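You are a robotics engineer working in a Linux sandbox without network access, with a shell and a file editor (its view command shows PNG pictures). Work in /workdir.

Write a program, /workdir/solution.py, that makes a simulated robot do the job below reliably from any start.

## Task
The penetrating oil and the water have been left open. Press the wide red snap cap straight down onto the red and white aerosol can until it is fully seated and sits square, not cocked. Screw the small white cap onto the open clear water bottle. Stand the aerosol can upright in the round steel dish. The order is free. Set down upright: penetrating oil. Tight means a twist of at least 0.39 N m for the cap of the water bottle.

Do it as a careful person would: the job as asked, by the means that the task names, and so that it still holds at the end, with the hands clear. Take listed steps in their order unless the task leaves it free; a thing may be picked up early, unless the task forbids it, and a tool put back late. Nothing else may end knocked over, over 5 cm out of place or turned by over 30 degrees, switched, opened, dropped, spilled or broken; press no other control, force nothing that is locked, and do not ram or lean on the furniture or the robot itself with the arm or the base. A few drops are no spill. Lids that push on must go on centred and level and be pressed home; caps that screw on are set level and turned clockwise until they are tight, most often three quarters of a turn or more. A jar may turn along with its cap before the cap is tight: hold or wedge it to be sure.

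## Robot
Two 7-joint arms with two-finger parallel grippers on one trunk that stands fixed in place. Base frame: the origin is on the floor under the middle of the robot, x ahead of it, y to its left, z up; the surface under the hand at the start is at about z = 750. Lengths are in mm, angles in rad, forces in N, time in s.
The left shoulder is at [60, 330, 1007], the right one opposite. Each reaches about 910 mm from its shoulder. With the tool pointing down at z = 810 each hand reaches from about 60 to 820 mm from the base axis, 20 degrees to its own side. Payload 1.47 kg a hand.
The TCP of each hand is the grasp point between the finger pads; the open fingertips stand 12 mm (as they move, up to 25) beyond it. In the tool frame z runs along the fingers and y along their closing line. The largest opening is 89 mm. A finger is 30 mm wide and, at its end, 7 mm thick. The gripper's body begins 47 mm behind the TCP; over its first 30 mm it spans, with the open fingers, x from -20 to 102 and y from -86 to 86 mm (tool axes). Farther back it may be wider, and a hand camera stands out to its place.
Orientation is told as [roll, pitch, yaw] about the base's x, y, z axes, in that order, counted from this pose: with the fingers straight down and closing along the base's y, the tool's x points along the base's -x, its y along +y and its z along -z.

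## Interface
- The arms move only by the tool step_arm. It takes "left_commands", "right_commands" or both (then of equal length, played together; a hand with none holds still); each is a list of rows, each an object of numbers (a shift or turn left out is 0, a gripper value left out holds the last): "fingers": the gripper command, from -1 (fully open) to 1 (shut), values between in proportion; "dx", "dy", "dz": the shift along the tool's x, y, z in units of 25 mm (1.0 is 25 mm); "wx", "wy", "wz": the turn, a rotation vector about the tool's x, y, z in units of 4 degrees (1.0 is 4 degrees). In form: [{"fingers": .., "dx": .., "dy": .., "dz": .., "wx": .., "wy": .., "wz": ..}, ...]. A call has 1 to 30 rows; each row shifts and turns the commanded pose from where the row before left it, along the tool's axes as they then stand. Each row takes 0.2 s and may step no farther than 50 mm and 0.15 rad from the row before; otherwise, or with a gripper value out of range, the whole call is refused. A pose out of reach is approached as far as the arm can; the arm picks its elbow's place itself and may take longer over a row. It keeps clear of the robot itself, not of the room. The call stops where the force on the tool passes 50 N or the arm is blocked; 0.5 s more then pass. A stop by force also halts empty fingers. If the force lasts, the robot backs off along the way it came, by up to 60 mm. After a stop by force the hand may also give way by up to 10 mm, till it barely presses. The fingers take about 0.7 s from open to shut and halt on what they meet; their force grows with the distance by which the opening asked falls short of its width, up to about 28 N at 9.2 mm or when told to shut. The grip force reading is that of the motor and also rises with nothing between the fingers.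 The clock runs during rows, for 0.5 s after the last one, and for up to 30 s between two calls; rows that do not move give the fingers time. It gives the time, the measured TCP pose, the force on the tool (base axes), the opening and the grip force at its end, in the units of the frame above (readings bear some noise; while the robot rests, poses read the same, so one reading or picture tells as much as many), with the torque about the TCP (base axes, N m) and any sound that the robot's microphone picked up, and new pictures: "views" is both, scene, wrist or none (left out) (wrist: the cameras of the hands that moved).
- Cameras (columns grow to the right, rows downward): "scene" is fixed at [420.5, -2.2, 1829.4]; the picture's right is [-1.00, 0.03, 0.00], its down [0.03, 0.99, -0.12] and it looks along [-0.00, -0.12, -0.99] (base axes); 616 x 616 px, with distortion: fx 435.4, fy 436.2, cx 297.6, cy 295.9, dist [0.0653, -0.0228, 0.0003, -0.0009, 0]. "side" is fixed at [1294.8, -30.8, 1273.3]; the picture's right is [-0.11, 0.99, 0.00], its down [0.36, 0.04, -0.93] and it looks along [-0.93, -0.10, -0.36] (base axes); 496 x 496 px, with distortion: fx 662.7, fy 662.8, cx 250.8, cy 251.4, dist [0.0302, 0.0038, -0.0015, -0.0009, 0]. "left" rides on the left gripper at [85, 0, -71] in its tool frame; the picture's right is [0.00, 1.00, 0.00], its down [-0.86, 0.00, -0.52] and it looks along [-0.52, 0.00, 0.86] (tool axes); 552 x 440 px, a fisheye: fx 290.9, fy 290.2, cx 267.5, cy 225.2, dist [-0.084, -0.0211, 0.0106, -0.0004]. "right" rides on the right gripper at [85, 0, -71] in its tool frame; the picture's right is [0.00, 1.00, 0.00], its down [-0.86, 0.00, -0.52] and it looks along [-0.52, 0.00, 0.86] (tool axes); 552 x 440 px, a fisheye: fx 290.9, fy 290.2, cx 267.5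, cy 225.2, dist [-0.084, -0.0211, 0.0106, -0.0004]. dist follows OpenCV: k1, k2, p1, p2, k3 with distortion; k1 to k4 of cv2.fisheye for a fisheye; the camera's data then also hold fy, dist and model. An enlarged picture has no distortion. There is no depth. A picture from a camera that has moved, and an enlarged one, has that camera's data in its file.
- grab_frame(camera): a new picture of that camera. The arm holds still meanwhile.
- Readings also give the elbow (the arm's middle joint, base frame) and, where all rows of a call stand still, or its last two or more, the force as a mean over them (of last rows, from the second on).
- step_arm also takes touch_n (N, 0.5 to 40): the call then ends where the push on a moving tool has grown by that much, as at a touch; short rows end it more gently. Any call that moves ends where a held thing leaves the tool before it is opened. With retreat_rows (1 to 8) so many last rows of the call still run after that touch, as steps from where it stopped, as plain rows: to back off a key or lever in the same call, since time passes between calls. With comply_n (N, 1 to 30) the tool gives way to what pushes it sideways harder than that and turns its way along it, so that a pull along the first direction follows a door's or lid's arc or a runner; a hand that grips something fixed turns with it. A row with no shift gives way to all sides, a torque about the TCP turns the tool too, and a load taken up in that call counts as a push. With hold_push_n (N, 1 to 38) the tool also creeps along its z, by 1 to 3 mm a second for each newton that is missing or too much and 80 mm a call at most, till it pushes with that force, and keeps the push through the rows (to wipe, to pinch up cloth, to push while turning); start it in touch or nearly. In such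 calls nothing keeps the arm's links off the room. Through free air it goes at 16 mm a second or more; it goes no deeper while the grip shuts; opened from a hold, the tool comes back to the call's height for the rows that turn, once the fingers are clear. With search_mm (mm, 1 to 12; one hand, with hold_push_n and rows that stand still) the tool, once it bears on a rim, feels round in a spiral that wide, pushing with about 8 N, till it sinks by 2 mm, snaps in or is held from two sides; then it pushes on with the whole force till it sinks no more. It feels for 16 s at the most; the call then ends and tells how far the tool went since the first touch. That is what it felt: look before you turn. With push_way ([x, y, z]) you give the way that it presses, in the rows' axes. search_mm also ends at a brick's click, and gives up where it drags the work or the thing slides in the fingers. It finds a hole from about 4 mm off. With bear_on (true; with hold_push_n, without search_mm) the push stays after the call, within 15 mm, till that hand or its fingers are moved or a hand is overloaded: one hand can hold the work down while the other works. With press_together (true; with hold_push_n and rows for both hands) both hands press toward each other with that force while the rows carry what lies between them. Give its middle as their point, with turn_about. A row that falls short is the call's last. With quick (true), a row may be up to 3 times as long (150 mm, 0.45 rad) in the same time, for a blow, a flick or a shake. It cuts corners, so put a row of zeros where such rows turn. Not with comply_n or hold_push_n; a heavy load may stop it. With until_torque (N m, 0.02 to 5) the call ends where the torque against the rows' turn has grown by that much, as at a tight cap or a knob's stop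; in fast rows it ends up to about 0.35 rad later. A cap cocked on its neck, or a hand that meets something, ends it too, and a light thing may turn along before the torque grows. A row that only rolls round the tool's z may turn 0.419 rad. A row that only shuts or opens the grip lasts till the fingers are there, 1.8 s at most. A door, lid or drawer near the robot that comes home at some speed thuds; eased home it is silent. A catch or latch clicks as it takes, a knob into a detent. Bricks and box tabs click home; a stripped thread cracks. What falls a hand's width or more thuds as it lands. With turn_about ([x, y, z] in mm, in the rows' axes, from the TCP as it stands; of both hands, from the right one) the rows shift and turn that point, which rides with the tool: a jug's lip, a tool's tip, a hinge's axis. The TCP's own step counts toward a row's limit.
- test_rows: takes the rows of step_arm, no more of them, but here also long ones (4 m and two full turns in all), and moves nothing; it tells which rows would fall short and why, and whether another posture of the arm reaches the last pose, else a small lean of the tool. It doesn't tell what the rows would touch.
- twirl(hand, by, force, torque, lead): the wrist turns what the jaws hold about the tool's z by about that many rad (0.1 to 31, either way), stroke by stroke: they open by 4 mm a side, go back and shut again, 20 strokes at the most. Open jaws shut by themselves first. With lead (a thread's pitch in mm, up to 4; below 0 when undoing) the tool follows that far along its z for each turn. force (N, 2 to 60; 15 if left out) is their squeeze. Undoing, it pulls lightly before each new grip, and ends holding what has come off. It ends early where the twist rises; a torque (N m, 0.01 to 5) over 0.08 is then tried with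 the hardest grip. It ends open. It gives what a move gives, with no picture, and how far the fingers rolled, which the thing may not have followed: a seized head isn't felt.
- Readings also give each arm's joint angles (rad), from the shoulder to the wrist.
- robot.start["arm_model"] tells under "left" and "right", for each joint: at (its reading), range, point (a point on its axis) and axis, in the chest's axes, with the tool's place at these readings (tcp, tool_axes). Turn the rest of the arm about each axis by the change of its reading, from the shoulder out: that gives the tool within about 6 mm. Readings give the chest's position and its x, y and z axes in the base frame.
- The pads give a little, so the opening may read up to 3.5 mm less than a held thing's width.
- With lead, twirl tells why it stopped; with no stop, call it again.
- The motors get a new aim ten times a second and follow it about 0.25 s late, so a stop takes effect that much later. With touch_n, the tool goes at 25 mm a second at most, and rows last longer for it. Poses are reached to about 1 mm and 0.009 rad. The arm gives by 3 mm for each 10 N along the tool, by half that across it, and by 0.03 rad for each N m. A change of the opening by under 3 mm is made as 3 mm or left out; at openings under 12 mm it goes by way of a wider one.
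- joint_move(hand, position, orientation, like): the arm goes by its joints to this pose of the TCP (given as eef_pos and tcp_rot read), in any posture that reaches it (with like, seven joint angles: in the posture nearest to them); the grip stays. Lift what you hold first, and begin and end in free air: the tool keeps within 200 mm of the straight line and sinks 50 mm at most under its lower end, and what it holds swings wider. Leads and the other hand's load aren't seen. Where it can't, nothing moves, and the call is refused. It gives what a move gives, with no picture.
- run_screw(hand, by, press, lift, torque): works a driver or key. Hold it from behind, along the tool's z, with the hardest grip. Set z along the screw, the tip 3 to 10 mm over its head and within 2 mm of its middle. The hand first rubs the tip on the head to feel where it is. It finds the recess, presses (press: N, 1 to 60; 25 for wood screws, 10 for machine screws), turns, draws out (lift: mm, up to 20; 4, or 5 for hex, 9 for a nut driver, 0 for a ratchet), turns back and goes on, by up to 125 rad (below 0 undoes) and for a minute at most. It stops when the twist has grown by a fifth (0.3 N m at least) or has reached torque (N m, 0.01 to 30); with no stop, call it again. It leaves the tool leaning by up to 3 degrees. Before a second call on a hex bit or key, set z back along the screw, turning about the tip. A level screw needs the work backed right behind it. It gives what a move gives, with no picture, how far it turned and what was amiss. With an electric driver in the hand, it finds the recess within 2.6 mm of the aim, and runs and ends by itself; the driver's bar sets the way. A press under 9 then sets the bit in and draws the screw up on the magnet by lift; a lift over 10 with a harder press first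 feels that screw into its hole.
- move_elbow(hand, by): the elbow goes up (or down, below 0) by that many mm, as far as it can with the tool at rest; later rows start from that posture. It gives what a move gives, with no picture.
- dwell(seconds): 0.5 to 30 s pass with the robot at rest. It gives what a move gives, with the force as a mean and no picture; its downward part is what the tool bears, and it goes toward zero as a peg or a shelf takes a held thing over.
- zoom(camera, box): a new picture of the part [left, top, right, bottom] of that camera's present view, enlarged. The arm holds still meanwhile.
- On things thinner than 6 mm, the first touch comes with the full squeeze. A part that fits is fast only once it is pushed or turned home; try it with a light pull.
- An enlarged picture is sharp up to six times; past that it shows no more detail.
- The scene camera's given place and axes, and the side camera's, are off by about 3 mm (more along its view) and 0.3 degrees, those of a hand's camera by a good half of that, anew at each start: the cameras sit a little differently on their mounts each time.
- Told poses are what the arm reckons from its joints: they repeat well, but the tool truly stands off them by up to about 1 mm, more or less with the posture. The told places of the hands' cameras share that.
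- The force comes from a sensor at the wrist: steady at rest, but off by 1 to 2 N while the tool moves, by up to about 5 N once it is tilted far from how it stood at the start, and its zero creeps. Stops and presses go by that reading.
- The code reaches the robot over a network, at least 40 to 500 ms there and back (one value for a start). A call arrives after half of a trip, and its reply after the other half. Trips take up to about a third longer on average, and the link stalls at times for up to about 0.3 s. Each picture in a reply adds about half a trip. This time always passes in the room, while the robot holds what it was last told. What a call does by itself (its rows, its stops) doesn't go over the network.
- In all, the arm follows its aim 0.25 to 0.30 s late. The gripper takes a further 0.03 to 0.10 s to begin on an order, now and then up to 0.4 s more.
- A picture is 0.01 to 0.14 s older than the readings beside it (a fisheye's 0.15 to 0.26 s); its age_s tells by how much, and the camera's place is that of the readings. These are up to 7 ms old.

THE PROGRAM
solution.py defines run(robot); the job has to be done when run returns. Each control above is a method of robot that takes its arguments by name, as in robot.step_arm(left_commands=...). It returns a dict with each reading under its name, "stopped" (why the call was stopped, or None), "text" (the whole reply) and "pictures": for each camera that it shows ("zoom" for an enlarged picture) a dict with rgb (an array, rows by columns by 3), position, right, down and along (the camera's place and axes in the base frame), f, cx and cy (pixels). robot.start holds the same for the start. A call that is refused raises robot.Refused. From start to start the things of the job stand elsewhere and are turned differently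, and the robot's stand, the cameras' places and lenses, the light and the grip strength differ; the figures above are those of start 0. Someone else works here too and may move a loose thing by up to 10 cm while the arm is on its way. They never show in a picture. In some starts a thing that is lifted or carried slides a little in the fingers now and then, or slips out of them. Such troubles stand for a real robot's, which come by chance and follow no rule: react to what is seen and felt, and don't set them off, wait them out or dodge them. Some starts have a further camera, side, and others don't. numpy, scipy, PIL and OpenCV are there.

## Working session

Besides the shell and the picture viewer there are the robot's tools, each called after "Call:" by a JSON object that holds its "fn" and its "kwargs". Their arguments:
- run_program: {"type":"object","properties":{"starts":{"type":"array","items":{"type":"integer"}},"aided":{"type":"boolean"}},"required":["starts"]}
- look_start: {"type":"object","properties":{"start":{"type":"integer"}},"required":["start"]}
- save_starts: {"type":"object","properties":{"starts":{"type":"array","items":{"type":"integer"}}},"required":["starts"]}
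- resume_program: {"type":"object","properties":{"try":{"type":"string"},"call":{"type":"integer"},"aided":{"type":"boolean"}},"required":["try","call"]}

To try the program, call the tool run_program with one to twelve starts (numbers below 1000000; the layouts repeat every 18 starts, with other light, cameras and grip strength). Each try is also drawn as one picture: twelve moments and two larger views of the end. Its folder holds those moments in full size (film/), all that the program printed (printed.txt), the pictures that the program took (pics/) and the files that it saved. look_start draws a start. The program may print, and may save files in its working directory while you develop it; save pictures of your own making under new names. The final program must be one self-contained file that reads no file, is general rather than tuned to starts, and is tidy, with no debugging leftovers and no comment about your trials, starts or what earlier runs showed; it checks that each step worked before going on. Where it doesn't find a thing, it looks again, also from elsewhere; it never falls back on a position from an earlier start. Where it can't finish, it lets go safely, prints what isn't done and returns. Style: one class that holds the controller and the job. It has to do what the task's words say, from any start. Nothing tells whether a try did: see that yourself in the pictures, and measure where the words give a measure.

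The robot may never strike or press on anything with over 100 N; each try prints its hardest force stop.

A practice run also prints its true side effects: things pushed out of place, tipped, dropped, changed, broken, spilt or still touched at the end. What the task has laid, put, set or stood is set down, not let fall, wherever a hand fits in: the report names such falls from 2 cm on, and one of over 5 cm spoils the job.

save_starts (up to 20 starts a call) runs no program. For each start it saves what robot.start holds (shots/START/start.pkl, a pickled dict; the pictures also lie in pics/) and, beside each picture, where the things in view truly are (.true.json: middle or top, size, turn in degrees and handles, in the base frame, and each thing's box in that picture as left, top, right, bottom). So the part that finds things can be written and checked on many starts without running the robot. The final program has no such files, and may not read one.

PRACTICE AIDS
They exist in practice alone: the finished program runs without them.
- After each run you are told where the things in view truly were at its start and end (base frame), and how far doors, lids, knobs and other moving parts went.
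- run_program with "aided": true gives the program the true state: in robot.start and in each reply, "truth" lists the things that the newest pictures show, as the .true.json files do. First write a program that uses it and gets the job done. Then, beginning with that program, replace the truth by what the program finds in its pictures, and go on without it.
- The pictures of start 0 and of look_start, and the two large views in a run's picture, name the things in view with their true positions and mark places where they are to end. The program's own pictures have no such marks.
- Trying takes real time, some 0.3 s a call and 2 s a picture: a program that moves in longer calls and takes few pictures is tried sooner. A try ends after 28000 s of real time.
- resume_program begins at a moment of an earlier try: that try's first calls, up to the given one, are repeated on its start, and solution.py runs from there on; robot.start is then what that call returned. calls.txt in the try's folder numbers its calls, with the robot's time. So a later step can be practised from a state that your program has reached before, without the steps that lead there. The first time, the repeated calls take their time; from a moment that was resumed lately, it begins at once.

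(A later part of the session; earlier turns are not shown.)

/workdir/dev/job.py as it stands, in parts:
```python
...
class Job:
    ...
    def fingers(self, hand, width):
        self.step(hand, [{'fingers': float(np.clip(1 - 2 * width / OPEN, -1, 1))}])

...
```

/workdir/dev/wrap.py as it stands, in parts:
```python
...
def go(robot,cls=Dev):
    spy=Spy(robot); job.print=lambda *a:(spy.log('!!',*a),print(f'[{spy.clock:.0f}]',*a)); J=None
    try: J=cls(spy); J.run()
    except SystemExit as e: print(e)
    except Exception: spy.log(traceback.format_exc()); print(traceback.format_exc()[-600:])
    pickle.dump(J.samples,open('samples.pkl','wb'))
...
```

```bash
cd /workdir; sed -n 830,1225p dev/job.py
```

```text
            plan.carry.path = plan.carry.path + change
        else:
            self.follow(turner, name)

    def twist(self, hand):
        """The torque with which the hand turns clockwise."""
        return self.now[hand + '_moment'][2]

    def stroke(self, hand, middle, angle):
        """Grip the cap anew and turn it clockwise by up to an angle; the greatest torque that it stood."""
        height = max(207.5 - THREAD_PITCH * self.turned / (2 * np.pi), 204.5)
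        start = np.r_[self.foot('capped bottle') + height * UP, middle + angle / 2, 0]
        self.fingers(hand, 48)
        self.move(hand, start, rest=3)
        idle, torque = self.twist(hand), 0.0
        self.grip(hand, 'cap')
        stopped = self.move(hand, start - angle * (SPIN + THREAD_PITCH / (2 * np.pi) * RISE), turn=0.08,
                            until_torque=0.35 if angle > 0 else 1.0)
        self.turned += start[3] - self.pose(hand, middle)[3]
        for _ in range(14 if stopped and angle > 0 else 0):
            self.move(hand, self.pose(hand) - 0.025 * SPIN, rest=3)
            torque = max(torque, self.twist(hand) - idle)
            if torque > TIGHT:
                break
        self.fingers(hand, 48)
        return torque

    def screw_cap(self, hand):
        """Turn the cap stroke by stroke till it is tight; one that binds early is cocked, and is backed off."""
        state = self.forward(hand, self.joints(hand)[None])
        middle = self.pose(hand)[3] + self.joints(hand)[6] * (state.lines[0, 6] @ state.frame[0, :, 2])
        self.fingers(hand, 48)
        self.move(hand, self.pose(hand) * (1 - SPIN) + middle * SPIN)
        for _ in range(8):
            if self.stroke(hand, middle, 2.8) > TIGHT_ENOUGH:
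                self.tight = self.turned > 2.0
                if self.tight:
                    return
                self.stroke(hand, middle, -self.turned - 0.8)
                self.turned = 0.0
        raise RuntimeError('the cap does not get tight')

    def close_bottle(self):
        """One step toward a bottle with its cap screwed tight."""
        name = 'capped bottle' if 'capped bottle' in self.things else 'bottle'
        if name == 'bottle':
            self.need('bottle', 'cap')
            if not self.upright('cap'):
                return self.carry(self.plan_stand_up('cap'))
        plan = self.cheapest(self.plan_hold(name, *hands) for hands in (HANDS, HANDS[::-1]))
        if not plan:
            if not self.can_in_dish():
                raise RuntimeError('there is no room yet to hold the bottle')
            return self.bring_near(name, name, 40)
        if name == 'bottle' and not plan.carry:
            return self.bring_near('cap', 'bottle', 190)
        self.hold_bottle(name, plan)
        if plan.carry:
            self.turned, self.tight = 0.0, False
            self.set_onto(plan.carry, 'bottle')
            self.set_down('capped bottle', self.foot('bottle'))
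            del self.things['bottle']
        return self.screw_cap(plan.watch.hand)

    # ------------------------------------------------------------------ the job

    def attempt(self, action, *arguments, **options):
        """Do something that may go wrong; tell whether it went well."""
        try:
            action(*arguments, **options)
        except (RuntimeError, self.robot.Refused) as trouble:
            print(trouble)
            return False
        return True

    def take_stock(self):
        self.clear_hands()
        self.survey()

    def undone(self):
        """The steps that are still needed, each with what is lacking."""
        steps = {}
        if not (self.tight and 'capped bottle' in self.things):
            steps[self.close_bottle] = 'the water bottle is not screwed shut'
        if not (self.snapped and 'capped can' in self.things):
            steps[self.close_can] = 'the lid is not pressed home on the can'
        if not self.can_in_dish():
            steps[self.stand_can] = 'the can does not stand in the dish'
        return steps

    def run(self):
        """Take the needed step that has failed least, till none is left; the dish waits for the lid."""
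        failures = {self.close_bottle: 0, self.close_can: 0, self.stand_can: 3}
        for rounds_left in range(ROUNDS, -1, -1):
            if self.attempt(self.take_stock):
                steps = [step for step in self.undone() if failures[step] < FAILURES]
                if not steps or not rounds_left:
                    break
                step = min(steps, key=failures.get)
                failures[step] += not self.attempt(step)
        for lack in self.undone().values():
            print('Not done:', lack)

    # ------------------------------------------------------------------ seeing

    @staticmethod
    def project(picture, points):
        """Pixel places of points."""
        axes = np.array([picture['right'], picture['down'], picture['along']], np.float32)
        local = (points - np.asarray(picture['position'])).astype(np.float32) @ axes.T
        off = np.hypot(local[..., 0], local[..., 1]) + 1e-6
        bend = list(picture.get('dist', (0, 0)))
        if picture.get('model') == 'fisheye':
            slope = np.arctan2(off, local[..., 2])
        else:
            slope, bend = off / np.maximum(local[..., 2], off / 1.5), bend[:2]
        scale = slope * np.polyval(np.float32([*bend[::-1], 1]), slope ** 2) / off
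        focus = np.float32([picture['f'], picture.get('fy', picture['f'])])
        return local[..., :2] * scale[..., None] * focus + np.float32([picture['cx'], picture['cy']])

    @staticmethod
    def colours(picture, blur):
        """Logarithmic colours, whose differences depend neither on the light nor on the colour cast."""
        return np.log(cv2.GaussianBlur(picture['rgb'].astype(np.float32), (0, 0), blur) + 10)

    @staticmethod
    def sample(image, pixels):
        """The image at rows of pixel places; NaN outside it."""
        return cv2.remap(image, pixels.astype(np.float32), None, cv2.INTER_LINEAR, borderValue=(np.nan,) * 3)

    @staticmethod
    def outline(eye, bases, axes, length, radii):
        """Points in order round the outlines of steep cones as an eye sees them: far arc, side, near arc, side."""
        sight, radius = eye - bases, np.mean(radii)
        level = np.sum(sight * axes, 1, keepdims=True)
        toward = sight - level * axes + 1e-6
        distance = np.linalg.norm(toward, axis=1, keepdims=True)
        toward /= distance
        graze = np.arccos(np.minimum(radius / distance, 1))
        near = np.where(level > length / 2, length, 0.0)
        far = np.where(distance > radius, length - near, near)
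        last = np.where(np.abs(level - length / 2) > length / 2, 2 * np.pi - graze, -graze)
        corners = np.array([(-graze, far), (graze, far), (graze, near), (last, near), (last, far)])
        side = 5 if length > 2 * radius else 2
        parts = [np.arange(count) / count for count in (10, side, 16, side)]
        angle, height = np.concatenate([first + (second - first) * part
                                        for first, second, part in zip(corners, corners[1:], parts)], -1)[..., None]
        spokes = np.cos(angle) * toward[:, None] + np.sin(angle) * np.cross(axes, toward)[:, None]
        return bases[:, None] + height * axes[:, None] + np.interp(height, (0, length), radii) * spokes

    def contrast(self, picture, colours, points, cue, depth, gap):
        """How well, up to 1, the colours change across each outline as the cue says, from a gap outside it."""
        pixels = self.project(picture, points)
        along = np.gradient(pixels, axis=1)
        lengths = np.linalg.norm(along, axis=2) + 1e-6
        outward = along[..., ::-1] * np.float32((1, -1)) / lengths[..., None]
        outward *= np.sign(np.sum(outward * (pixels - pixels.mean(1, keepdims=True)), (1, 2)) * depth)[:, None, None]
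        outward *= picture['f'] / np.linalg.norm(points - picture['position'], axis=2, keepdims=True)
        outside, total = self.sample(colours, pixels + gap * outward), 0
        for inset in (min(gap, abs(depth)), abs(depth)):
            change = self.sample(colours, pixels - inset * outward) - outside
            strength = change @ np.float32(cue) if np.ndim(cue) else cue * np.linalg.norm(change, axis=2)
            total += np.sum(np.nan_to_num(np.tanh(strength)) * lengths, 1) / lengths.sum(1) / 2
        return total

    def softened(self, picture, centre, gap):
        """The picture's colours, blurred to suit a gap at a place."""
        return self.colours(picture, max(0.4 * gap * picture['f'] / np.linalg.norm(centre - picture['position']), 0.6))

    def fit(self, picture, judge, thing, freedoms, stages, stiffness=0.0):
        """Move a thing along its freedoms (changes of centre and axis), in stages of (gap, reach), to its best score."""
        best = np.zeros(len(freedoms))
        for gap, reach in stages:
            colours = self.softened(picture, thing.centre, gap)
            for span, count in ((reach, 2 * int(np.ceil(reach / gap)) + 1), (0.6 * gap, 5)):
                grid = np.meshgrid(*[np.linspace(-span, span, count)] * len(freedoms))
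                moves = best + np.stack(grid, -1).reshape(-1, len(freedoms))
                centres, axes = np.split(np.r_[thing.centre, thing.axis] + moves @ freedoms, 2, 1)
                axes = axes / np.linalg.norm(axes, axis=1, keepdims=True)
                scores = judge(colours, centres, axes, gap)
                peak = np.argmax(scores - stiffness * np.linalg.norm(moves, axis=1))
                best = moves[peak]
        return SimpleNamespace(centre=centres[peak], axis=axes[peak], score=scores[peak])

    def judge(self, picture, name, looks):
        """A function that scores poses of a thing by its looks in the picture."""
        def match(colours, centres, axes, gap):
            total = 0
            for low, high, *radii, cue, depth, weight in looks:
                bases = centres + axes * (low - self.size(name)[1] / 2)
                points = self.outline(picture['position'], bases, axes, high - low, radii)
                total += weight * self.contrast(picture, colours, points, cue, depth, gap)
            return total / sum(look[-1] for look in looks)
        return match

    def calibrate(self, hand, picture):
        """Find from the outlines of the open fingers how far the hand camera sits off its told place."""
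        place, frame = self.tool(hand)
        finger = np.vstack([np.linspace(first, last, int(np.linalg.norm(last - first) / 4) + 2, endpoint=False)
                            for first, last in zip(FINGER, FINGER[1:])])

        def match(colours, centres, _, gap):
            return np.mean([self.contrast(picture, colours, centres[:, None] + finger * (1, side, 1) @ frame.T,
                                          DARK, gap, gap) for side in (-1, 1)], 0)

        found = self.fit(picture, match, SimpleNamespace(centre=place, axis=UP), np.eye(6)[:3], ((2, 8), (0.7, 2)))
        if found.score > self.mounts[hand].score:
            self.mounts[hand] = SimpleNamespace(centre=(found.centre - place) @ frame, score=found.score)

    def corrected(self, camera, picture):
        error = self.tool(camera)[1] @ self.mounts[camera].centre if camera in HANDS else self.scene_error
        return dict(picture, position=picture['position'] - error)

    def look(self, camera):
        """A new picture, with the camera where it truly is."""
        picture = self.robot.grab_frame(camera=camera)['pictures'][camera]
        if camera in HANDS and self.now[camera + '_width'] > OPEN - 1:
            self.calibrate(camera, picture)
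        self.pictures[camera] = self.corrected(camera, picture)
        return self.pictures[camera]

    def zoom(self, camera, point, reach):
        """The part of the camera's last view that lies within a reach of a point, enlarged."""
        picture = self.pictures[camera]
        corner = np.array(picture['rgb'].shape[1::-1]) - 1
        half = min(reach * picture['f'] / np.linalg.norm(point - picture['position']), corner.min() / 2)
        middle = np.clip(self.project(picture, point), half, corner - half)
        box = np.r_[middle - half, middle + half].round().tolist()
        return self.corrected(camera, self.robot.zoom(camera=camera, box=box)['pictures']['zoom'])

    def settle(self, picture, name, thing, reach=6):
        """Fit a thing that stands or lies on the table to the picture."""
        freedoms = np.eye(6)[:2]
        if abs(thing.axis[2]) < 0.7:
            freedoms = np.vstack([freedoms, np.r_[0, 0, 0, np.cross(UP, thing.axis) * 2 / self.size(name)[1]]])
        return self.fit(picture, self.judge(picture, name, LOOKS[name]), thing, freedoms, ((3, reach), (1.2, 2.4)))

    def scan(self, picture, name, feet, axes, gap, count):
        """The likeliest few poses of a thing that rests on one of the places with one of the axes."""
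        places = feet + UP * self.rest_height(name, axes[0])
        pixels = self.project(picture, places)
        places = places[((pixels > 0) & (pixels < picture['rgb'].shape[1::-1])).all(1)]
        if not len(places):
            return []
        match, colours = self.judge(picture, name, LOOKS[name]), self.softened(picture, places.mean(0), gap)
        parts = np.array_split(places, len(places) // 4000 + 1)
        scores = np.array([np.concatenate([match(colours, part, np.tile(axis, (len(part), 1)), gap) for part in parts])
                           for axis in axes])
        found, best = [], scores.max(0)
        for _ in range(count):
            peak = best.argmax()
            found.append(self.settle(picture, name, SimpleNamespace(centre=places[peak],
                                                                    axis=axes[scores[:, peak].argmax()])))
            best[np.linalg.norm(places - places[peak], axis=1) < 25] = -1
        return sorted(found, key=lambda thing: -thing.score)

    def around(self, name, thing, reach):
        """Places within a reach of where a thing rests."""
        grid = np.stack(np.mgrid[-reach:reach + 1:4, -reach:reach + 1:4, 0:1], -1).reshape(-1, 3)
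        return thing.centre - UP * self.rest_height(name, thing.axis) + grid

    def ground(self, spacing):
        """Places on the table or on the dish's floor where a thing may rest."""
        feet = np.stack(np.mgrid[230:1020:spacing, -520:520:spacing, TABLE:TABLE + 1], -1).reshape(-1, 3)
        if 'dish' in self.things:
            feet[np.hypot(*(feet - self.things['dish'].centre)[:, :2].T) < 60, 2] += SEATS['dish']
        return feet

    def reversed(self, picture, name, thing):
        """Whether a cap or lid points the other way: upside down, it shows a lit rim round a dark hollow."""
        if abs(thing.axis[2]) < 0.7:
            return name in self.earlier and thing.axis @ self.earlier[name].axis < 0
        radius, height = self.size(name)
        spokes = self.bearing(np.arange(24) * np.pi / 12)
        rings = np.multiply.outer(radius * np.r_[0.6, 0.85:1.06:0.02], spokes)
        red = self.sample(self.colours(picture, 1.0), self.project(picture, thing.centre + height / 2 * UP + rings))[..., 0]
        return np.median(np.nan_to_num(red[1:].max(0) - red[0])) > 0.3

    def find(self, camera, name, lying=False):
        """The best match for a thing anywhere in the camera's last view, checked in an enlarged picture."""
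        radius, height = self.size(name)
        gap = radius / 4 if lying else 4.0
        axes = self.bearing(np.arange(20) * np.pi / 10) if lying else [UP]
        best = SimpleNamespace(score=0.0)
        for guess in self.scan(self.pictures[camera], name, self.ground(gap), axes, gap, 5)[:3]:
            if guess.score > max(0.5 * SEEN[name], best.score - 0.25):
                picture = self.zoom(camera, guess.centre, radius + height / 2 + 25)
                for found in self.scan(picture, name, self.around(name, guess, 8), axes, 3.0, 1):
                    if name in ('cap', 'lid') and self.reversed(picture, name, found):
                        found.axis = -found.axis
                    best = max(best, found, key=lambda thing: thing.score)
        best.name = name
        return best

    def spot(self, camera, *names):
        """Note the one of these things that the camera's last view shows best; tell whether it shows any."""
        found = [self.find(camera, name) for name in names]
        if max(thing.score - SEEN[thing.name] for thing in found) < 0.12:
            found += [self.find(camera, name, lying=True) for name in names if name in TUMBLES]
        best = max(found, key=lambda thing: thing.score - SEEN[thing.name])
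        if best.score > SEEN[best.name]:
            self.things[best.name] = best
        return best.score > SEEN[best.name]

    def spot_all(self, camera):
        """Note what the camera shows of the things not found yet; tell whether all are found now."""
        self.look(camera)
        complete = 'dish' in self.things or self.spot(camera, 'dish')
        for top, base in (('cap', 'bottle'), ('lid', 'can')):
            whole = 'capped ' + base
            if top not in self.things and whole not in self.things:
                complete &= self.spot(camera, top) if base in self.things else self.spot(camera, top, whole)
            if base not in self.things and whole not in self.things:
                complete &= self.spot(camera, base)
        return complete

    def survey(self):
        """Find the things from the scene camera, and what that does not show from the hands."""
        self.things, self.earlier = {}, self.things
        complete = self.spot_all('scene')
        if self.things:
            self.map_clutter(self.pictures['scene'])
        for hand in HANDS:
            if not complete:
                shoulder = self.arms[hand].shoulder
                pose = np.r_[470, 0.3 * shoulder[1], TABLE + 370, -np.sign(shoulder[1]) * 2.6, 0]
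                plan = self.choose(hand, np.tile(pose, (8, 1, 1)), np.zeros(8))
                if plan:
                    self.travel(hand, plan.postures[0], pose)
                    complete = self.spot_all(hand)
                    self.travel(hand, self.parked(hand))

    def inspect(self, hand, name):
        """Where the hand camera sees a thing that should be near its last known place."""
        known, picture = self.things[name], self.look(hand)
        found = self.scan(picture, name, self.around(name, known, 60), [known.axis], 4.0, 3)
        if not found or found[0].score < 0.8 * SEEN[name]:
            raise RuntimeError(f'the {name} is not where it was')
        return found[0]

    def inspect_neck(self, hand):
        """Where exactly the neck is of the bottle that the other hand holds."""
        self.look(hand)
        picture = self.zoom(hand, self.foot('bottle') + SEATS['bottle'] * UP, 45)
        return self.fit(picture, self.judge(picture, 'bottle', HELD_LOOKS['bottle']), self.things['bottle'],
                        np.eye(6)[:2], ((1.2, 10), (0.5, 1)), 0.003)

    def inspect_held(self, hand, name, guess):
        """Where a held thing is, which may have slid between the pads."""
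        frame, gap = self.tool(hand)[1], 0.8 if name == 'cap' else 2.0
        picture = self.zoom(hand, guess.centre, 42) if name == 'cap' else self.pictures[hand]
        match = self.judge(picture, name, HELD_LOOKS[name])
        freedoms = np.c_[frame.T[[0, 2, 1]], np.zeros((3, 3))]
        rough = self.fit(picture, match, guess, freedoms[:2], ((gap, 10 + 5 * gap),), 0.004)
        return self.fit(picture, match, rough, freedoms, ((0.6 * gap, 1.8 * gap),), 0.006)

    def rings(self, name, thing, margin):
        """Points round a thing's foot and top, a margin outside it."""
        radius, height = self.size(name)
        side = np.cross(thing.axis, UP) if abs(thing.axis[2]) < 0.9 else np.array([1.0, 0, 0])
        ring = self.bearing(np.arange(12) * np.pi / 6)[:, :2] @ [side, np.cross(thing.axis, side)]
        return np.vstack([thing.centre + ring * (radius + margin) + thing.axis * end * (height / 2 + margin)
                          for end in (-1, 1)])

    def map_clutter(self, picture):
        """Map how far each place on the table is from anything that is neither bare wood nor a thing of the job."""
        colours = self.colours(picture, 1.0)
        known = np.zeros(colours.shape[:2], np.uint8)
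        for name, thing in self.things.items():
            outline = cv2.convexHull(self.project(picture, self.rings(name, thing, 14)))
            cv2.fillConvexPoly(known, outline.astype(np.int32), 1)
        pixels = self.project(picture, TABLE_GRID)
        table = self.sample(colours, pixels)
        warmth = table[..., :1] - table[..., 1:]
        grey = (warmth < np.nanpercentile(warmth, 70, axis=(0, 1)) - (0.3, 0.5)).all(-1)
        edges = cv2.morphologyEx(np.nan_to_num(table), cv2.MORPH_GRADIENT, np.ones((3, 3))).max(2) > 0.7
        clutter = grey | edges | np.isnan(table[..., 0])
        clutter &= ~(self.sample(known.astype(np.float32), pixels) > 0.5)
        clutter &= TABLE_GRID[..., 0] > min(thing.centre[0] for thing in self.things.values()) - 20
        clutter = ndimage.binary_opening(clutter, np.ones((2, 2)))
        self.clearing = ndimage.distance_transform_edt(~clutter) * CELL

    def free_room(self, x, y):
        """How far these places are from clutter."""
        if self.clearing is None:
            return np.full(np.shape(x), 300.0)
        rows = np.clip((x - TABLE_GRID[0, 0, 0]) / CELL + 0.5, 0, TABLE_GRID.shape[0] - 1).astype(int)
        columns = np.clip((y - TABLE_GRID[0, 0, 1]) / CELL + 0.5, 0, TABLE_GRID.shape[1] - 1).astype(int)
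        return self.clearing[rows, columns]


def run(robot):
    Job(robot).run()
```

```bash
cd /workdir; cat dev/wrap.py; cat dev/lg.sh dev/rep.sh dev/ed.py dev/shim.py
```

```text
# development wrapper: logging and (optionally) true state in place of vision
import sys,copy,pickle,time,traceback,builtins,numpy as np
from types import SimpleNamespace as NS
import job
from job import Job,TABLE,UP,HANDS
from base import proj
np.set_printoptions(precision=2,suppress=True,linewidth=190)
NAMES={'penetrating oil can':'can','lid':'lid','cap of the water bottle':'cap','bottle of water':'bottle','steel parts dish':'dish'}
class Spy:
    def __init__(s,robot):
        s.robot=robot; s.Refused=robot.Refused; s.T={}; s.f=open('log.txt','w'); s.n=0; s.clock=0; s.last=None
        s.start=robot.start
        if 'arm_model' not in s.start:
            st=pickle.load(open('/workdir/shots/0/start.pkl','rb')); s.start=dict(s.start,arm_model=st['arm_model'],pictures=st['pictures'])
        s.take(s.start)
    def log(s,*a): print(*a,file=s.f,flush=True)
    def take(s,r):
        for t in r.get('truth',[]):
            n=NAMES.get(t['name'])
            if n:
                o=s.T.get(n)
                if o and (np.linalg.norm(np.subtract(o['centre'],t['centre']))>0.5 or o['tilt']!=t['tilt']): s.log('        ~',n,[int(v) for v in t['centre']],t['tilt'],int(t['yaw']))
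                s.T[n]=t
    def __getattr__(s,name):
        fn=getattr(s.robot,name)
        def call(**k):
            s.n+=1; r=fn(**k); 
            who=[f.name for f in traceback.extract_stack()[:-1] if f.filename.endswith('job.py')][2:]
            if 'clock' in r:
                h=k.get('hand') or ('left' if 'left_commands' in k else 'right'); s.clock=r['clock']
                s.log(f"{s.n} [{r['clock']:.1f}]",'/'.join(who[-3:]),h[0],r[h+'_eef_pos'],'F',r[h+'_ft_force'],'Mz',r[h+'_moment'][2],'w',r[h+'_width'],r[h+'_finger_force'],(r['stopped'] or '')[:110],r.get('heard') or '')
            s.take(r); return r
        return call
class Dev(Job):
    def __init__(s,spy):
        s.spy=spy; s.samples=[]; Job.__init__(s,spy)
    def keep(s,kind,name,pic,**k):
        s.samples.append(dict(kind=kind,name=name,pic=pic,truth=dict(s.spy.T),**copy.deepcopy(k)))
    def err(s,name,t):
        T=s.spy.T.get(name.split()[-1] if name!='capped can' else 'can')
        return T and np.subtract(t.centre,T['centre']).round(1).tolist()
    def travel(s,hand,posture,pose=None):
        Job.travel(s,hand,posture,pose); d=np.abs(s.joints(hand)-posture).max()
        if d>0.1: s.spy.log('   posture off',posture,s.joints(hand))
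    def choose(s,*a,**k):
        p=Job.choose(s,*a,**k)
        return p
    def fetch(s,p):
        s.spy.log('   V fetch',p.name,p.hand,'%.1f'%p.cost,np.degrees(p.path[2,3:]).round(),'>',np.degrees(p.path[7,3:]).round(),p.path[2,:2].round(),'>',p.path[7,:2].round(),'lift %d'%(p.path[4,2]-p.path[2,2])); Job.fetch(s,p)
    def zoom(s,*a):
        s.lastzoom=Job.zoom(s,*a); return s.lastzoom
    def scan(s,pic,name,*a,**k):
        t=Job.scan(s,pic,name,*a,**k)
        if pic is getattr(s,'lastzoom',None) and t and t[0].score>job.SEEN[name]-.1: s.keep('zoom',name,pic,found=t[0])
        return t
    def find(s,camera,name,lying=False):
        t=Job.find(s,camera,name,lying)
        s.spy.log('   V find',camera,name,'lying'*lying,'%.2f'%t.score,*((t.centre.round(),s.err(name,t)) if t.score else ())); return t
    def survey(s):
        Job.survey(s); s.keep('scene',None,s.pictures['scene'])
        s.spy.log('   V survey',' '.join('%s(%d,%d)%.2f%s'%(n,*t.centre[:2],t.score,t.axis.round(1).tolist() if t.axis[2]<.9 else '') for n,t in s.things.items()))
    def inspect(s,hand,name):
        try: t=Job.inspect(s,hand,name)
        except RuntimeError: s.keep('hand',name,s.pictures[hand],tool=s.tool(hand),found=None,known=s.things[name]); raise
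        s.keep('hand',name,s.pictures[hand],tool=s.tool(hand),found=t)
        s.spy.log('   V inspect',hand,name,'%.2f'%t.score,'err',s.err(name,t),'miss',t.centre-s.things[name].centre,'mount',s.mounts[hand].centre,'#%d'%(len(s.samples)-1)); return t
    def inspect_held(s,hand,name,guess):
        t=Job.inspect_held(s,hand,name,guess); x,R=s.tool(hand)
        s.keep('held',name,s.lastzoom if name=='cap' else s.pictures[hand],tool=(x,R),guess=guess,found=t)
        s.spy.log('   V held',name,'%.2f'%t.score,'err',s.err(name,t),'slid',(t.centre-guess.centre)@R,'#%d'%(len(s.samples)-1)); return t
    def inspect_neck(s,hand):
        t=Job.inspect_neck(s,hand); s.keep('neck','bottle',s.lastzoom,tool=s.tool(hand),found=t)
        s.spy.log('   V neck %.2f'%t.score,'err',s.err('bottle',t),'miss',t.centre-s.things['bottle'].centre,'#%d'%(len(s.samples)-1)); return t
    def stroke(s,*a):
        t=Job.stroke(s,*a); s.spy.log('   V stroke %.0f deg %.2f'%(np.degrees(s.turned),t)); return t
def go(robot,cls=Dev):
    spy=Spy(robot); job.print=lambda *a:(spy.log('!!',*a),print(f'[{spy.clock:.0f}]',*a)); J=None
    try: J=cls(spy); J.run()
    except SystemExit as e: print(e)
    except Exception: spy.log(traceback.format_exc()); print(traceback.format_exc()[-600:])
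    pickle.dump(J.samples,open('samples.pkl','wb'))
class Flip(Dev):
    """turn things upside down, then (optionally) go on with the job"""
    job=True; names=('lid','cap')
    def run(s):
        for name in s.names:
            s.spy.log('=== flip',name)
            for k in range(5):
                s.take_stock(); t=s.things.get(name)
                if not t: break
                if t.axis[2]<-.9: break
                if k==0 or t.axis[2]>.9: t.axis=-t.axis
                if not s.attempt(lambda: s.carry(s.plan_stand_up(name))) and k: continue
        s.spy.log('=== flipped')
        if s.job: Dev.run(s)
#!/bin/bash
# lg.sh RUNDIR-suffix [grep-pattern] : short log without travel noise
grep -v "travel/jump\|V find\|plan plan_\|withdraw/" /workdir/runs/$1/log.txt | sed 's/\/move\/step//; s/\/fingers\/step/.f/; s/ Mz [-0-9.]*//; s/  */ /g; s/mount \[[^]]*\]//' | cut -c1-${W:-135}
#!/bin/bash
# rep.sh RUN [pattern] : compact report of a run
for d in /workdir/runs/$1*; do echo "== $(basename $d)"; grep -h "${2:-!!\|V neck\|V held\|V stroke\|Error\|thud\|posture off}" $d/log.txt | sed 's/^ *V //; s/mount \[[^]]*\]//; s/  */ /g' | cut -c1-${W:-150}; done
class Ed:
    def __init__(s,p='/workdir/dev/job.py'): s.p=p; s.s=open(p).read()
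    def rep(s,a,b):
        assert s.s.count(a)==1,(s.s.count(a),a)
        s.s=s.s.replace(a,b)
    def meth(s,name,new):
        """replace a whole method (without decorator) by new text"""
        import re
        m=re.search(r'^    def %s\(.*?(?=^    (?:def |@|# ---)|^def run|\Z)'%name,s.s,re.S|re.M); assert m,name
        tail='\n\n' if s.s[m.end():].startswith('def run') else '\n'
        s.s=s.s[:m.start()]+(new.strip('\n')+'\n'+tail if new else '')+s.s[m.end():]
    def save(s): open(s.p,'w').write(s.s)
import sys; sys.path.insert(0,'/workdir/dev')
import wrap
def run(robot): wrap.go(robot)
```

```bash
cd /workdir; for s in 226 228 225; do echo == $s; W=170 dev/lg.sh 023_start$s | grep -n "V fetch lid" ; done; W=170 dev/lg.sh 023_start226 | awk '/V fetch lid/{f=1} f{print; n++} n>60{exit}'
```

```text
== 226
65: V fetch lid right 4.1 [-42. 35.] > [-33. 35.] [ 519. -139.] > [ 722. -147.] lift 181
== 228
62: V fetch lid right 5.0 [-46. 35.] > [14. 35.] [519. -40.] > [783. -18.] lift 181
== 225
74: V fetch lid right 3.6 [-34. 35.] > [-35. 35.] [620. -90.] > [ 737. -121.] lift 181
89: V fetch lid right 10.9 [352. 57.] > [322. -33.] [ 629. -144.] > [542. -87.] lift 19
105: V fetch lid right 7.3 [ 84. -33.] > [-9. 57.] [538. -75.] > [514. -51.] lift 29
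123: V fetch lid right 6.0 [-10. -33.] > [-7. 57.] [528. -66.] > [552. -38.] lift 19
139: V fetch lid right 4.1 [ 4. 35.] > [-18. 35.] [561. -37.] > [ 738. -120.] lift 181
 V fetch lid right 4.1 [-42. 35.] > [-33. 35.] [ 519. -139.] > [ 722. -147.] lift 181
93 [181.5] fetch.f r [309.9, -519.9, 1136.9] F [-0.1, 0.1, 0.4] w 88.5 0.1 
97 [189.8] travel r [583.9, -118.9, 949.4] F [-0.4, 0.3, 0.7] w 88.5 0.0 
98 [195.6] creep r [519.3, -138.5, 850.0] F [-0.1, 0.2, 0.6] w 88.5 0.0 
 V inspect right lid 0.89 err [0.5, 0.9, -0.2] miss [1.14 0.06 0. ]  #19
100 [197.6] fetch r [520.3, -137.9, 850.0] F [-0.2, 0.1, 0.5] w 88.5 0.0 
101 [201.3] creep r [520.3, -137.6, 780.6] F [-0.2, 0.2, 0.6] w 88.5 0.1 
102 [203.3] grip.f r [520.1, -137.1, 781.3] F [-0.5, -0.5, 4.0] w 59.1 24.7 
 ~ lid [522, -139, 773] 0 -90
103 [206.0] fetch r [651.5, -101.1, 961.9] F [-0.4, 0.1, 0.4] w 59.1 24.1 
 ~ lid [654, -102, 953] 0 -81
 ~ lid [653, -102, 953] 0 -81
 V inspect right can 0.59 err [0.1, 1.8, -0.5] miss [-3.3 2.82 0. ]  #20
 V held lid 0.88 err [1.6, -0.0, 0.1] slid [ 2.24 -0.84 2.24] #21
105 [208.1] set_onto r [716.3, -141.9, 958.0] F [-0.4, 0.8, 0.8] w 59.1 24.8 
 ~ lid [718, -143, 949] 0 -81
106 [209.2] lower r [716.5, -142.6, 949.0] F [-0.3, 0.3, 0.5] w 62.3 28.8 
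 ~ lid [718, -144, 941] 0 -81
107 [213.1] lower r [717.5, -143.3, 911.5] F [0.4, 0.2, 1.5] w 66.1 28.3 stopped in row 15 (right hand): the force on the tool changed by as much as was asked; the comman
 ~ lid [719, -144, 904] 0 -81
 V held lid 0.96 err [1.8, 0.0, 4.6] slid [ 5.64 -1.2 -2.6 ] #22
109 [215.1] close_can.f r [717.3, -142.1, 911.2] F [-0.3, 0.2, 0.6] w 88.9 0.0 
 ~ can [718, -145, 831] 0 -133
 ~ lid [738, -152, 902] 30 -77
110 [216.8] press_lid r [717.5, -143.0, 976.5] F [-0.4, 0.2, 0.3] w 88.9 0.1 
 V inspect right capped can 0.54 err [23.2, -6.9, 7.0] miss [21.06 -7.7 0. ]  #23
112 [219.1] press_lid.f r [717.4, -142.9, 976.3] F [-0.4, 0.2, 0.4] w 0.0 22.8 
113 [220.9] press_lid r [738.1, -149.4, 969.3] F [-0.4, 0.4, 0.7] w 0.0 22.8 
114 [222.0] lower r [738.2, -149.3, 966.8] F [-0.6, 0.4, 0.6] w 0.0 22.7 
115 [224.1] lower r [738.7, -149.5, 956.4] F [-0.3, 0.3, 1.0] w 0.0 22.7 stopped in row 6 (right hand): the force on the tool changed by as much as was asked; the command
 ~ lid [737, -152, 902] 29 -78
116 [225.6] press_lid r [738.9, -149.4, 955.9] F [0.1, 0.3, 3.2] w 0.0 22.4 
 ~ lid [738, -152, 902] 29 -78
117 [227.1] press_lid r [738.4, -149.5, 956.1] F [0.9, 0.6, 5.3] w 0.0 22.0 
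 ~ lid [737, -152, 902] 29 -78
118 [228.7] press_lid r [739.2, -149.3, 955.4] F [-0.5, -0.1, 8.1] w 0.0 22.2 
119 [230.3] press_lid r [739.5, -149.2, 955.1] F [-0.4, 0.1, 10.2] w 0.0 21.8 
120 [231.9] press_lid r [739.4, -149.1, 955.0] F [0.0, 0.2, 12.2] w 0.0 21.8 
121 [233.4] press_lid r [739.3, -149.2, 954.9] F [1.4, 0.3, 14.0] w 0.0 22.3 
122 [234.9] press_lid r [739.2, -149.3, 954.9] F [0.2, 0.0, 17.3] w 0.0 21.8 
123 [236.4] press_lid r [739.1, -149.5, 954.6] F [-0.6, -0.3, 19.4] w 0.0 22.0 
124 [237.9] press_lid r [739.0, -149.7, 954.5] F [0.8, 0.2, 21.3] w 0.0 22.2 
125 [239.5] press_lid r [738.9, -149.8, 954.5] F [-0.5, -0.3, 24.5] w 0.0 22.5 
126 [241.0] press_lid r [739.3, -149.9, 954.3] F [-0.7, -1.2, 26.4] w 0.0 21.7 
127 [242.5] press_lid r [739.9, -149.9, 954.2] F [-1.1, -1.4, 28.3] w 0.0 21.8 
128 [244.0] press_lid r [740.0, -149.9, 954.0] F [-1.1, -2.2, 31.2] w 0.0 22.1 
129 [245.6] press_lid r [739.8, -149.9, 954.0] F [0.4, -2.7, 32.9] w 0.0 22.5 
130 [247.1] press_lid r [739.7, -149.9, 953.9] F [1.6, -2.4, 35.5] w 0.0 21.6 
131 [249.2] press_lid r [740.4, -149.8, 954.5] F [-0.5, -0.1, 3.3] w 0.0 22.6 stopped in row 3 (right hand): the arm was blocked; the commanded pose is now the measured o
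!! the right hand was stopped in row 3 (right hand): the arm was blocked; the commanded pose is now the measured one
 ~ can [719, -154, 834] 6 -134
 ~ lid [732, -149, 907] 20 -51
133 [252.6] attempt r [740.2, -149.5, 975.5] F [0.0, 0.3, 0.4] w 88.9 0.1 
 ~ can [719, -145, 831] 0 -133
 ~ lid [728, -146, 904] 9 -59
 V survey dish(316,-81)0.76 capped bottle(330,191)0.81 capped can(744,-151)0.57
153 [284.4] press_lid r [746.1, -151.1, 976.6] F [-0.3, 0.1, 0.5] w 88.9 0.0 
 V inspect right capped can 0.57 err [9.3, -0.1, 7.0] miss [-16.7 6.1 0. ]  #29
155 [287.1] press_lid.f r [745.9, -150.6, 976.1] F [-0.1, 0.3, 0.5] w 0.0 22.6 
156 [288.8] press_lid r [733.5, -143.8, 970.0] F [-0.1, 0.3, 0.5] w 0.0 22.7 
157 [289.9] lower r [733.9, -143.6, 966.8] F [-0.1, 0.0, 0.7] w 0.0 22.5 
```

```bash
cd /workdir; for d in runs/02[0-3]_start*; do s=$(basename $d); W=120 dev/lg.sh $s | grep -B7 -A3 "close_can.f" | grep -v "press_lid\|V held\|^--" | sed "s/stopped in.*//" | awk -v s=$s 'NR==1{print "== " s} {print}' ; done | head -220
```

```text
== 020_start163
 ~ lid [529, 33, 949] 6 -61
139 [231.2] lower r [527.6, 32.4, 948.5] F [0.3, 0.4, -0.1] w 62.4 29.0 
 ~ lid [528, 32, 941] 6 -61
140 [234.8] lower r [528.7, 32.1, 912.6] F [0.3, 0.1, 0.7] w 65.6 28.1 
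 ~ can [530, 34, 831] 0 4
 ~ lid [529, 31, 906] 6 -61
142 [236.4] close_can.f r [527.4, 32.2, 912.7] F [0.2, 0.0, 0.0] w 89.0 0.1 
 ~ lid [530, 34, 904] 0 -59
 V inspect right capped can 0.77 err [0.1, -0.2, 7.0] miss [0.24 1.8 0. ]  #47
== 020_start166
75 [65.5] set_onto r [590.1, -45.8, 955.3] F [-0.4, -0.2, -0.3] w 65.5 27.9 
 ~ lid [590, -44, 947] 12 -77
76 [66.3] lower r [590.7, -45.8, 946.8] F [-0.5, 0.0, 0.0] w 65.5 27.7 
 ~ lid [590, -44, 939] 12 -77
77 [69.5] lower r [590.6, -46.1, 916.4] F [-0.3, -0.1, 0.0] w 65.5 28.0 
 ~ lid [590, -44, 909] 10 -77
79 [70.7] close_can.f r [590.6, -45.2, 916.3] F [-0.6, 0.1, 0.0] w 88.9 0.0 
 ~ lid [581, -21, 903] 32 -72
 V inspect right capped can 0.71 err [-7.8, 24.7, 7.0] miss [-8.9 25.26 0. ]  #54
== 020_start173
 ~ lid [779, -38, 949] 0 -90
138 [209.0] lower r [779.4, -38.2, 949.4] F [-0.1, 0.4, 0.4] w 62.0 28.4 
 ~ lid [779, -38, 941] 0 -90
139 [212.6] lower r [779.9, -36.9, 911.2] F [-0.3, 0.5, 1.0] w 64.8 28.4 
 ~ can [779, -36, 831] 0 14
 ~ lid [779, -36, 904] 0 -90
141 [213.8] close_can.f r [779.9, -38.2, 911.4] F [-0.1, 0.3, 0.1] w 88.8 0.1 
 V inspect right capped can 0.79 err [0.5, 0.8, 7.0] miss [0.9 2.2 0. ]  #45
== 020_start179
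136 [220.0] set_onto r [815.1, -161.5, 956.8] F [0.4, 0.0, -0.7] w 59.2 24.1 
 ~ lid [816, -162, 948] 0 -91
137 [220.8] lower r [815.4, -161.5, 948.7] F [0.2, 0.0, -0.3] w 62.9 28.9 
 ~ lid [816, -162, 940] 0 -91
138 [224.1] lower r [816.1, -162.0, 914.2] F [-0.4, -0.5, 0.0] w 65.9 27.8 
 ~ lid [816, -162, 907] 0 -91
140 [225.3] close_can.f r [815.9, -161.1, 914.2] F [0.3, 0.0, -0.3] w 88.8 0.1 
 ~ lid [813, -166, 904] 0 -86
 V inspect right capped can 0.77 err [-0.6, 1.9, 7.0] miss [-0.3 -1.74 0. ]  #45
== 022_start198
 ~ lid [790, -174, 950] 0 -74
379 [642.4] lower r [788.9, -173.4, 950.8] F [0.0, 0.0, 0.4] w 62.9 28.6 
 ~ lid [789, -173, 942] 0 -74
380 [646.3] lower r [790.4, -174.7, 912.4] F [-0.1, -1.1, 1.3] w 65.9 27.3 
 ~ can [791, -175, 831] 0 106
 ~ lid [790, -174, 904] 0 -74
382 [648.1] close_can.f r [789.6, -173.5, 912.5] F [0.0, -0.2, 0.1] w 88.8 0.1 
 ~ lid [791, -175, 904] 0 -79
 V inspect right capped can 0.72 err [-0.5, -0.4, 7.0] miss [0.7 1.14 0. ]  #160
== 023_start218
 ~ lid [757, -52, 942] 0 -82
108 [189.9] lower r [757.1, -50.2, 913.9] F [-0.2, -0.1, -0.2] w 65.7 28.2 
 ~ can [756, -53, 831] 0 -77
 ~ lid [757, -52, 905] 0 -82
 ~ can [756, -52, 831] 0 -77
 ~ lid [757, -52, 906] 0 -82
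110 [191.3] close_can.f r [757.3, -50.1, 914.3] F [0.1, 0.5, -0.3] w 88.8 0.0 
 ~ can [756, -53, 831] 0 -77
 ~ lid [756, -53, 904] 0 -84
== 023_start219
 ~ lid [807, -122, 949] 0 -30
120 [216.8] lower r [807.5, -121.6, 950.5] F [-0.4, -0.1, 0.2] w 63.2 27.0 
 ~ lid [807, -122, 941] 0 -30
121 [220.4] lower r [808.4, -122.7, 913.0] F [0.6, -0.7, 1.1] w 65.6 26.7 
 ~ can [808, -123, 831] 0 -120
 ~ lid [807, -123, 904] 0 -30
123 [222.0] close_can.f r [807.7, -122.2, 912.7] F [-0.3, 0.0, 0.1] w 88.4 0.1 
 ~ lid [808, -124, 904] 0 -34
 V inspect right capped can 0.70 err [0.7, -1.3, 7.0] miss [0. 0.06 0. ]  #26
== 023_start220
 ~ lid [587, -40, 953] 0 -105
42 [50.7] lower r [585.8, -39.6, 952.2] F [-0.4, -0.3, 0.1] w 58.4 25.6 
 ~ lid [587, -40, 944] 0 -105
43 [54.5] lower r [586.9, -40.3, 910.4] F [0.3, -0.7, 1.1] w 65.3 28.3 
 ~ can [588, -41, 831] 0 -106
 ~ lid [587, -40, 904] 0 -106
45 [55.6] close_can.f r [586.6, -40.1, 910.4] F [-0.3, -0.2, 0.1] w 88.8 0.1 
 ~ lid [588, -41, 904] 0 -109
 V inspect right capped can 0.69 err [-0.8, -0.5, 7.0] miss [ 1.2 -0.9 0. ]  #16
== 023_start222
 ~ lid [890, -156, 947] 0 -54
206 [329.1] lower r [889.1, -155.7, 950.1] F [0.5, -0.2, -0.1] w 65.1 28.2 
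 ~ lid [889, -156, 939] 0 -54
207 [332.8] lower r [889.5, -155.4, 915.1] F [0.3, -0.1, 0.3] w 65.6 27.9 
 ~ can [889, -156, 831] 0 154
 ~ lid [889, -156, 904] 0 -54
209 [334.2] close_can.f r [889.5, -155.5, 915.0] F [0.1, -0.2, -0.1] w 88.9 0.0 
 V inspect right capped can 0.60 err [-0.5, -0.0, 7.0] miss [-0.66 1.2 0. ]  #59
== 023_start224
133 [228.0] set_onto r [776.2, 20.3, 956.6] F [0.3, -0.1, -0.5] w 59.5 25.0 
 ~ lid [775, 20, 948] 1 -97
134 [229.2] lower r [775.5, 21.1, 947.4] F [0.1, 0.5, -0.4] w 64.4 26.9 
 ~ lid [774, 20, 940] 0 -97
135 [232.9] lower r [776.1, 21.6, 911.8] F [0.0, 0.3, 0.4] w 64.7 27.0 
 ~ lid [774, 21, 904] 0 -97
137 [234.4] close_can.f r [776.1, 21.6, 911.8] F [0.2, 0.3, -0.4] w 88.8 0.0 
 V inspect right capped can 0.73 err [0.2, -0.4, 7.0] miss [-0.64 1. 0. ]  #32
== 023_start225
228 [383.3] set_onto r [736.0, -117.9, 958.0] F [-0.3, 0.0, 1.1] w 59.7 24.2 
 ~ lid [735, -117, 949] 0 102
229 [384.2] lower r [736.2, -118.3, 947.6] F [-0.3, 0.0, 0.8] w 63.2 28.7 
 ~ lid [734, -118, 939] 0 102
230 [387.8] lower r [737.2, -119.1, 911.8] F [0.8, -1.0, 1.6] w 65.1 28.2 
 ~ lid [735, -118, 904] 0 102
232 [389.3] close_can.f r [736.9, -118.4, 911.4] F [-0.2, -0.1, 0.7] w 88.8 0.1 
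 ~ lid [750, -124, 904] 16 98
 V inspect right capped can 0.59 err [18.8, -4.8, 7.0] miss [16.96 -4.12 0. ]  #55
== 023_start226
105 [208.1] set_onto r [716.3, -141.9, 958.0] F [-0.4, 0.8, 0.8] w 59.1 24.8 
 ~ lid [718, -143, 949] 0 -81
106 [209.2] lower r [716.5, -142.6, 949.0] F [-0.3, 0.3, 0.5] w 62.3 28.8 
 ~ lid [718, -144, 941] 0 -81
107 [213.1] lower r [717.5, -143.3, 911.5] F [0.4, 0.2, 1.5] w 66.1 28.3 
 ~ lid [719, -144, 904] 0 -81
109 [215.1] close_can.f r [717.3, -142.1, 911.2] F [-0.3, 0.2, 0.6] w 88.9 0.0 
 ~ can [718, -145, 831] 0 -133
 ~ lid [738, -152, 902] 30 -77
== 023_start228
 ~ lid [781, -16, 950] 0 -30
103 [164.5] lower r [779.6, -18.0, 948.9] F [0.2, -0.4, -0.3] w 62.7 28.5 
 ~ lid [781, -17, 941] 0 -30
104 [168.1] lower r [781.7, -17.7, 911.5] F [0.8, -1.2, 0.8] w 66.1 28.3 
 ~ lid [782, -17, 904] 1 -30
 ~ lid [782, -17, 905] 1 -30
106 [169.2] close_can.f r [780.1, -17.2, 911.8] F [0.0, -0.1, -0.5] w 88.9 0.1 
 ~ lid [794, -18, 904] 11 -53
 V inspect right capped can 0.56 err [13.8, 2.5, 7.0] miss [13.26 -0.34 0. ]  #23
== 023_start229
 ~ lid [677, 8, 949] 0 -69
130 [221.4] lower l [678.4, 8.4, 947.6] F [-0.2, 1.7, 1.0] w 61.6 28.3 
 ~ lid [677, 8, 940] 0 -69
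131 [225.1] lower l [678.2, 8.1, 910.9] F [-0.6, 1.4, 1.7] w 64.7 27.9 
 ~ can [676, 7, 831] 0 100
 ~ lid [676, 7, 904] 0 -69
133 [226.6] close_can.f l [678.7, 9.1, 911.1] F [-0.1, 1.4, 0.9] w 88.9 0.0 
 V inspect left capped can 0.73 err [2.0, 0.4, 7.0] miss [-1.72 -1.26 0. ]  #30
== 023_start230
 ~ lid [762, -137, 950] 0 -72
103 [199.8] lower r [764.0, -139.1, 950.5] F [0.3, 0.1, 0.0] w 62.4 29.2 
 ~ lid [762, -138, 941] 0 -72
104 [203.7] lower r [764.3, -138.8, 913.4] F [0.8, 0.2, 0.9] w 65.5 27.6 
 ~ can [762, -138, 831] 0 19
 ~ lid [761, -138, 904] 0 -72
106 [205.5] close_can.f r [764.3, -138.9, 913.2] F [0.4, 0.1, 0.0] w 88.8 0.1 
 ~ lid [762, -138, 904] 0 -71
 V inspect right capped can 0.65 err [2.1, -0.0, 7.0] miss [-0.16 -0.42 0. ]  #21
== 023_start231
 ~ lid [819, -111, 951] 1 -19
101 [162.3] lower r [821.7, -110.9, 950.0] F [-0.3, 0.0, 0.0] w 61.9 28.7 
 ~ lid [819, -110, 943] 1 -19
102 [166.1] lower r [822.5, -110.5, 911.1] F [0.4, -0.2, 0.8] w 65.1 28.5 
 ~ can [820, -110, 831] 0 -150
 ~ lid [819, -110, 904] 0 -19
104 [167.4] close_can.f r [822.6, -110.5, 911.1] F [-0.5, -0.2, 0.1] w 88.8 0.0 
 ~ lid [820, -110, 904] 0 -20
 V inspect right capped can 0.69 err [2.3, -1.1, 7.0] miss [-0.24 1.2 0. ]  #20
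== 023_start232
104 [196.9] lower r [777.6, -83.1, 950.5] F [0.6, -1.9, -1.4] w 58.8 24.2 
 ~ lid [778, -82, 942] 0 -80
105 [200.8] lower r [779.0, -83.8, 912.8] F [0.0, -1.9, -1.4] w 65.9 27.5 
 ~ can [777, -83, 831] 1 -29
 ~ lid [778, -83, 905] 0 -80
 ~ lid [778, -83, 906] 0 -80
107 [203.1] close_can.f r [778.7, -83.9, 913.8] F [0.7, -1.7, -1.4] w 88.8 0.2 
 ~ can [776, -82, 831] 0 -29
 ~ lid [776, -82, 904] 0 -80
```

```bash
cd /workdir; sed -n 104,111p runs/023_start226/calls.txt | cut -c1-200; ls runs/023_start226 runs/023_start226/film | head -40
cat > dev/x1.py <<'EOF'
import sys; sys.path.insert(0,'/workdir/dev')
import wrap, job, numpy as np
from job import *
class X(wrap.Dev):
    def run(s):
        h='right'
        for w in (60,63,66,69,72,76,82,89):
            s.fingers(h,w)
            T=s.spy.T
            print(w,s.now[h+'_eef_pos'],s.now[h+'_ft_force'],s.now[h+'_width'],s.now[h+'_finger_force'],T['lid']['centre'],T['lid']['tilt'],T['can']['centre'])
def run(robot): wrap.go(robot,X)
EOF
cp dev/x1.py solution.py
```

```text
104 206.3 s grab_frame
105 208.1 s step_arm
106 209.2 s step_arm
107 213.1 s step_arm
108 213.6 s grab_frame
109 215.1 s step_arm
110 216.8 s step_arm
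111 217.2 s grab_frame
runs/023_start226:
calls.txt
film
film.png
log.txt
pics
printed.txt
samples.pkl
solution.py

runs/023_start226/film:
00_0s.png
01_48s.png
02_106s.png
03_226s.png
04_327s.png
05_487s.png
06_647s.png
07_789s.png
08_890s.png
09_1151s.png
10_1330s.png
11_1523s.png
```

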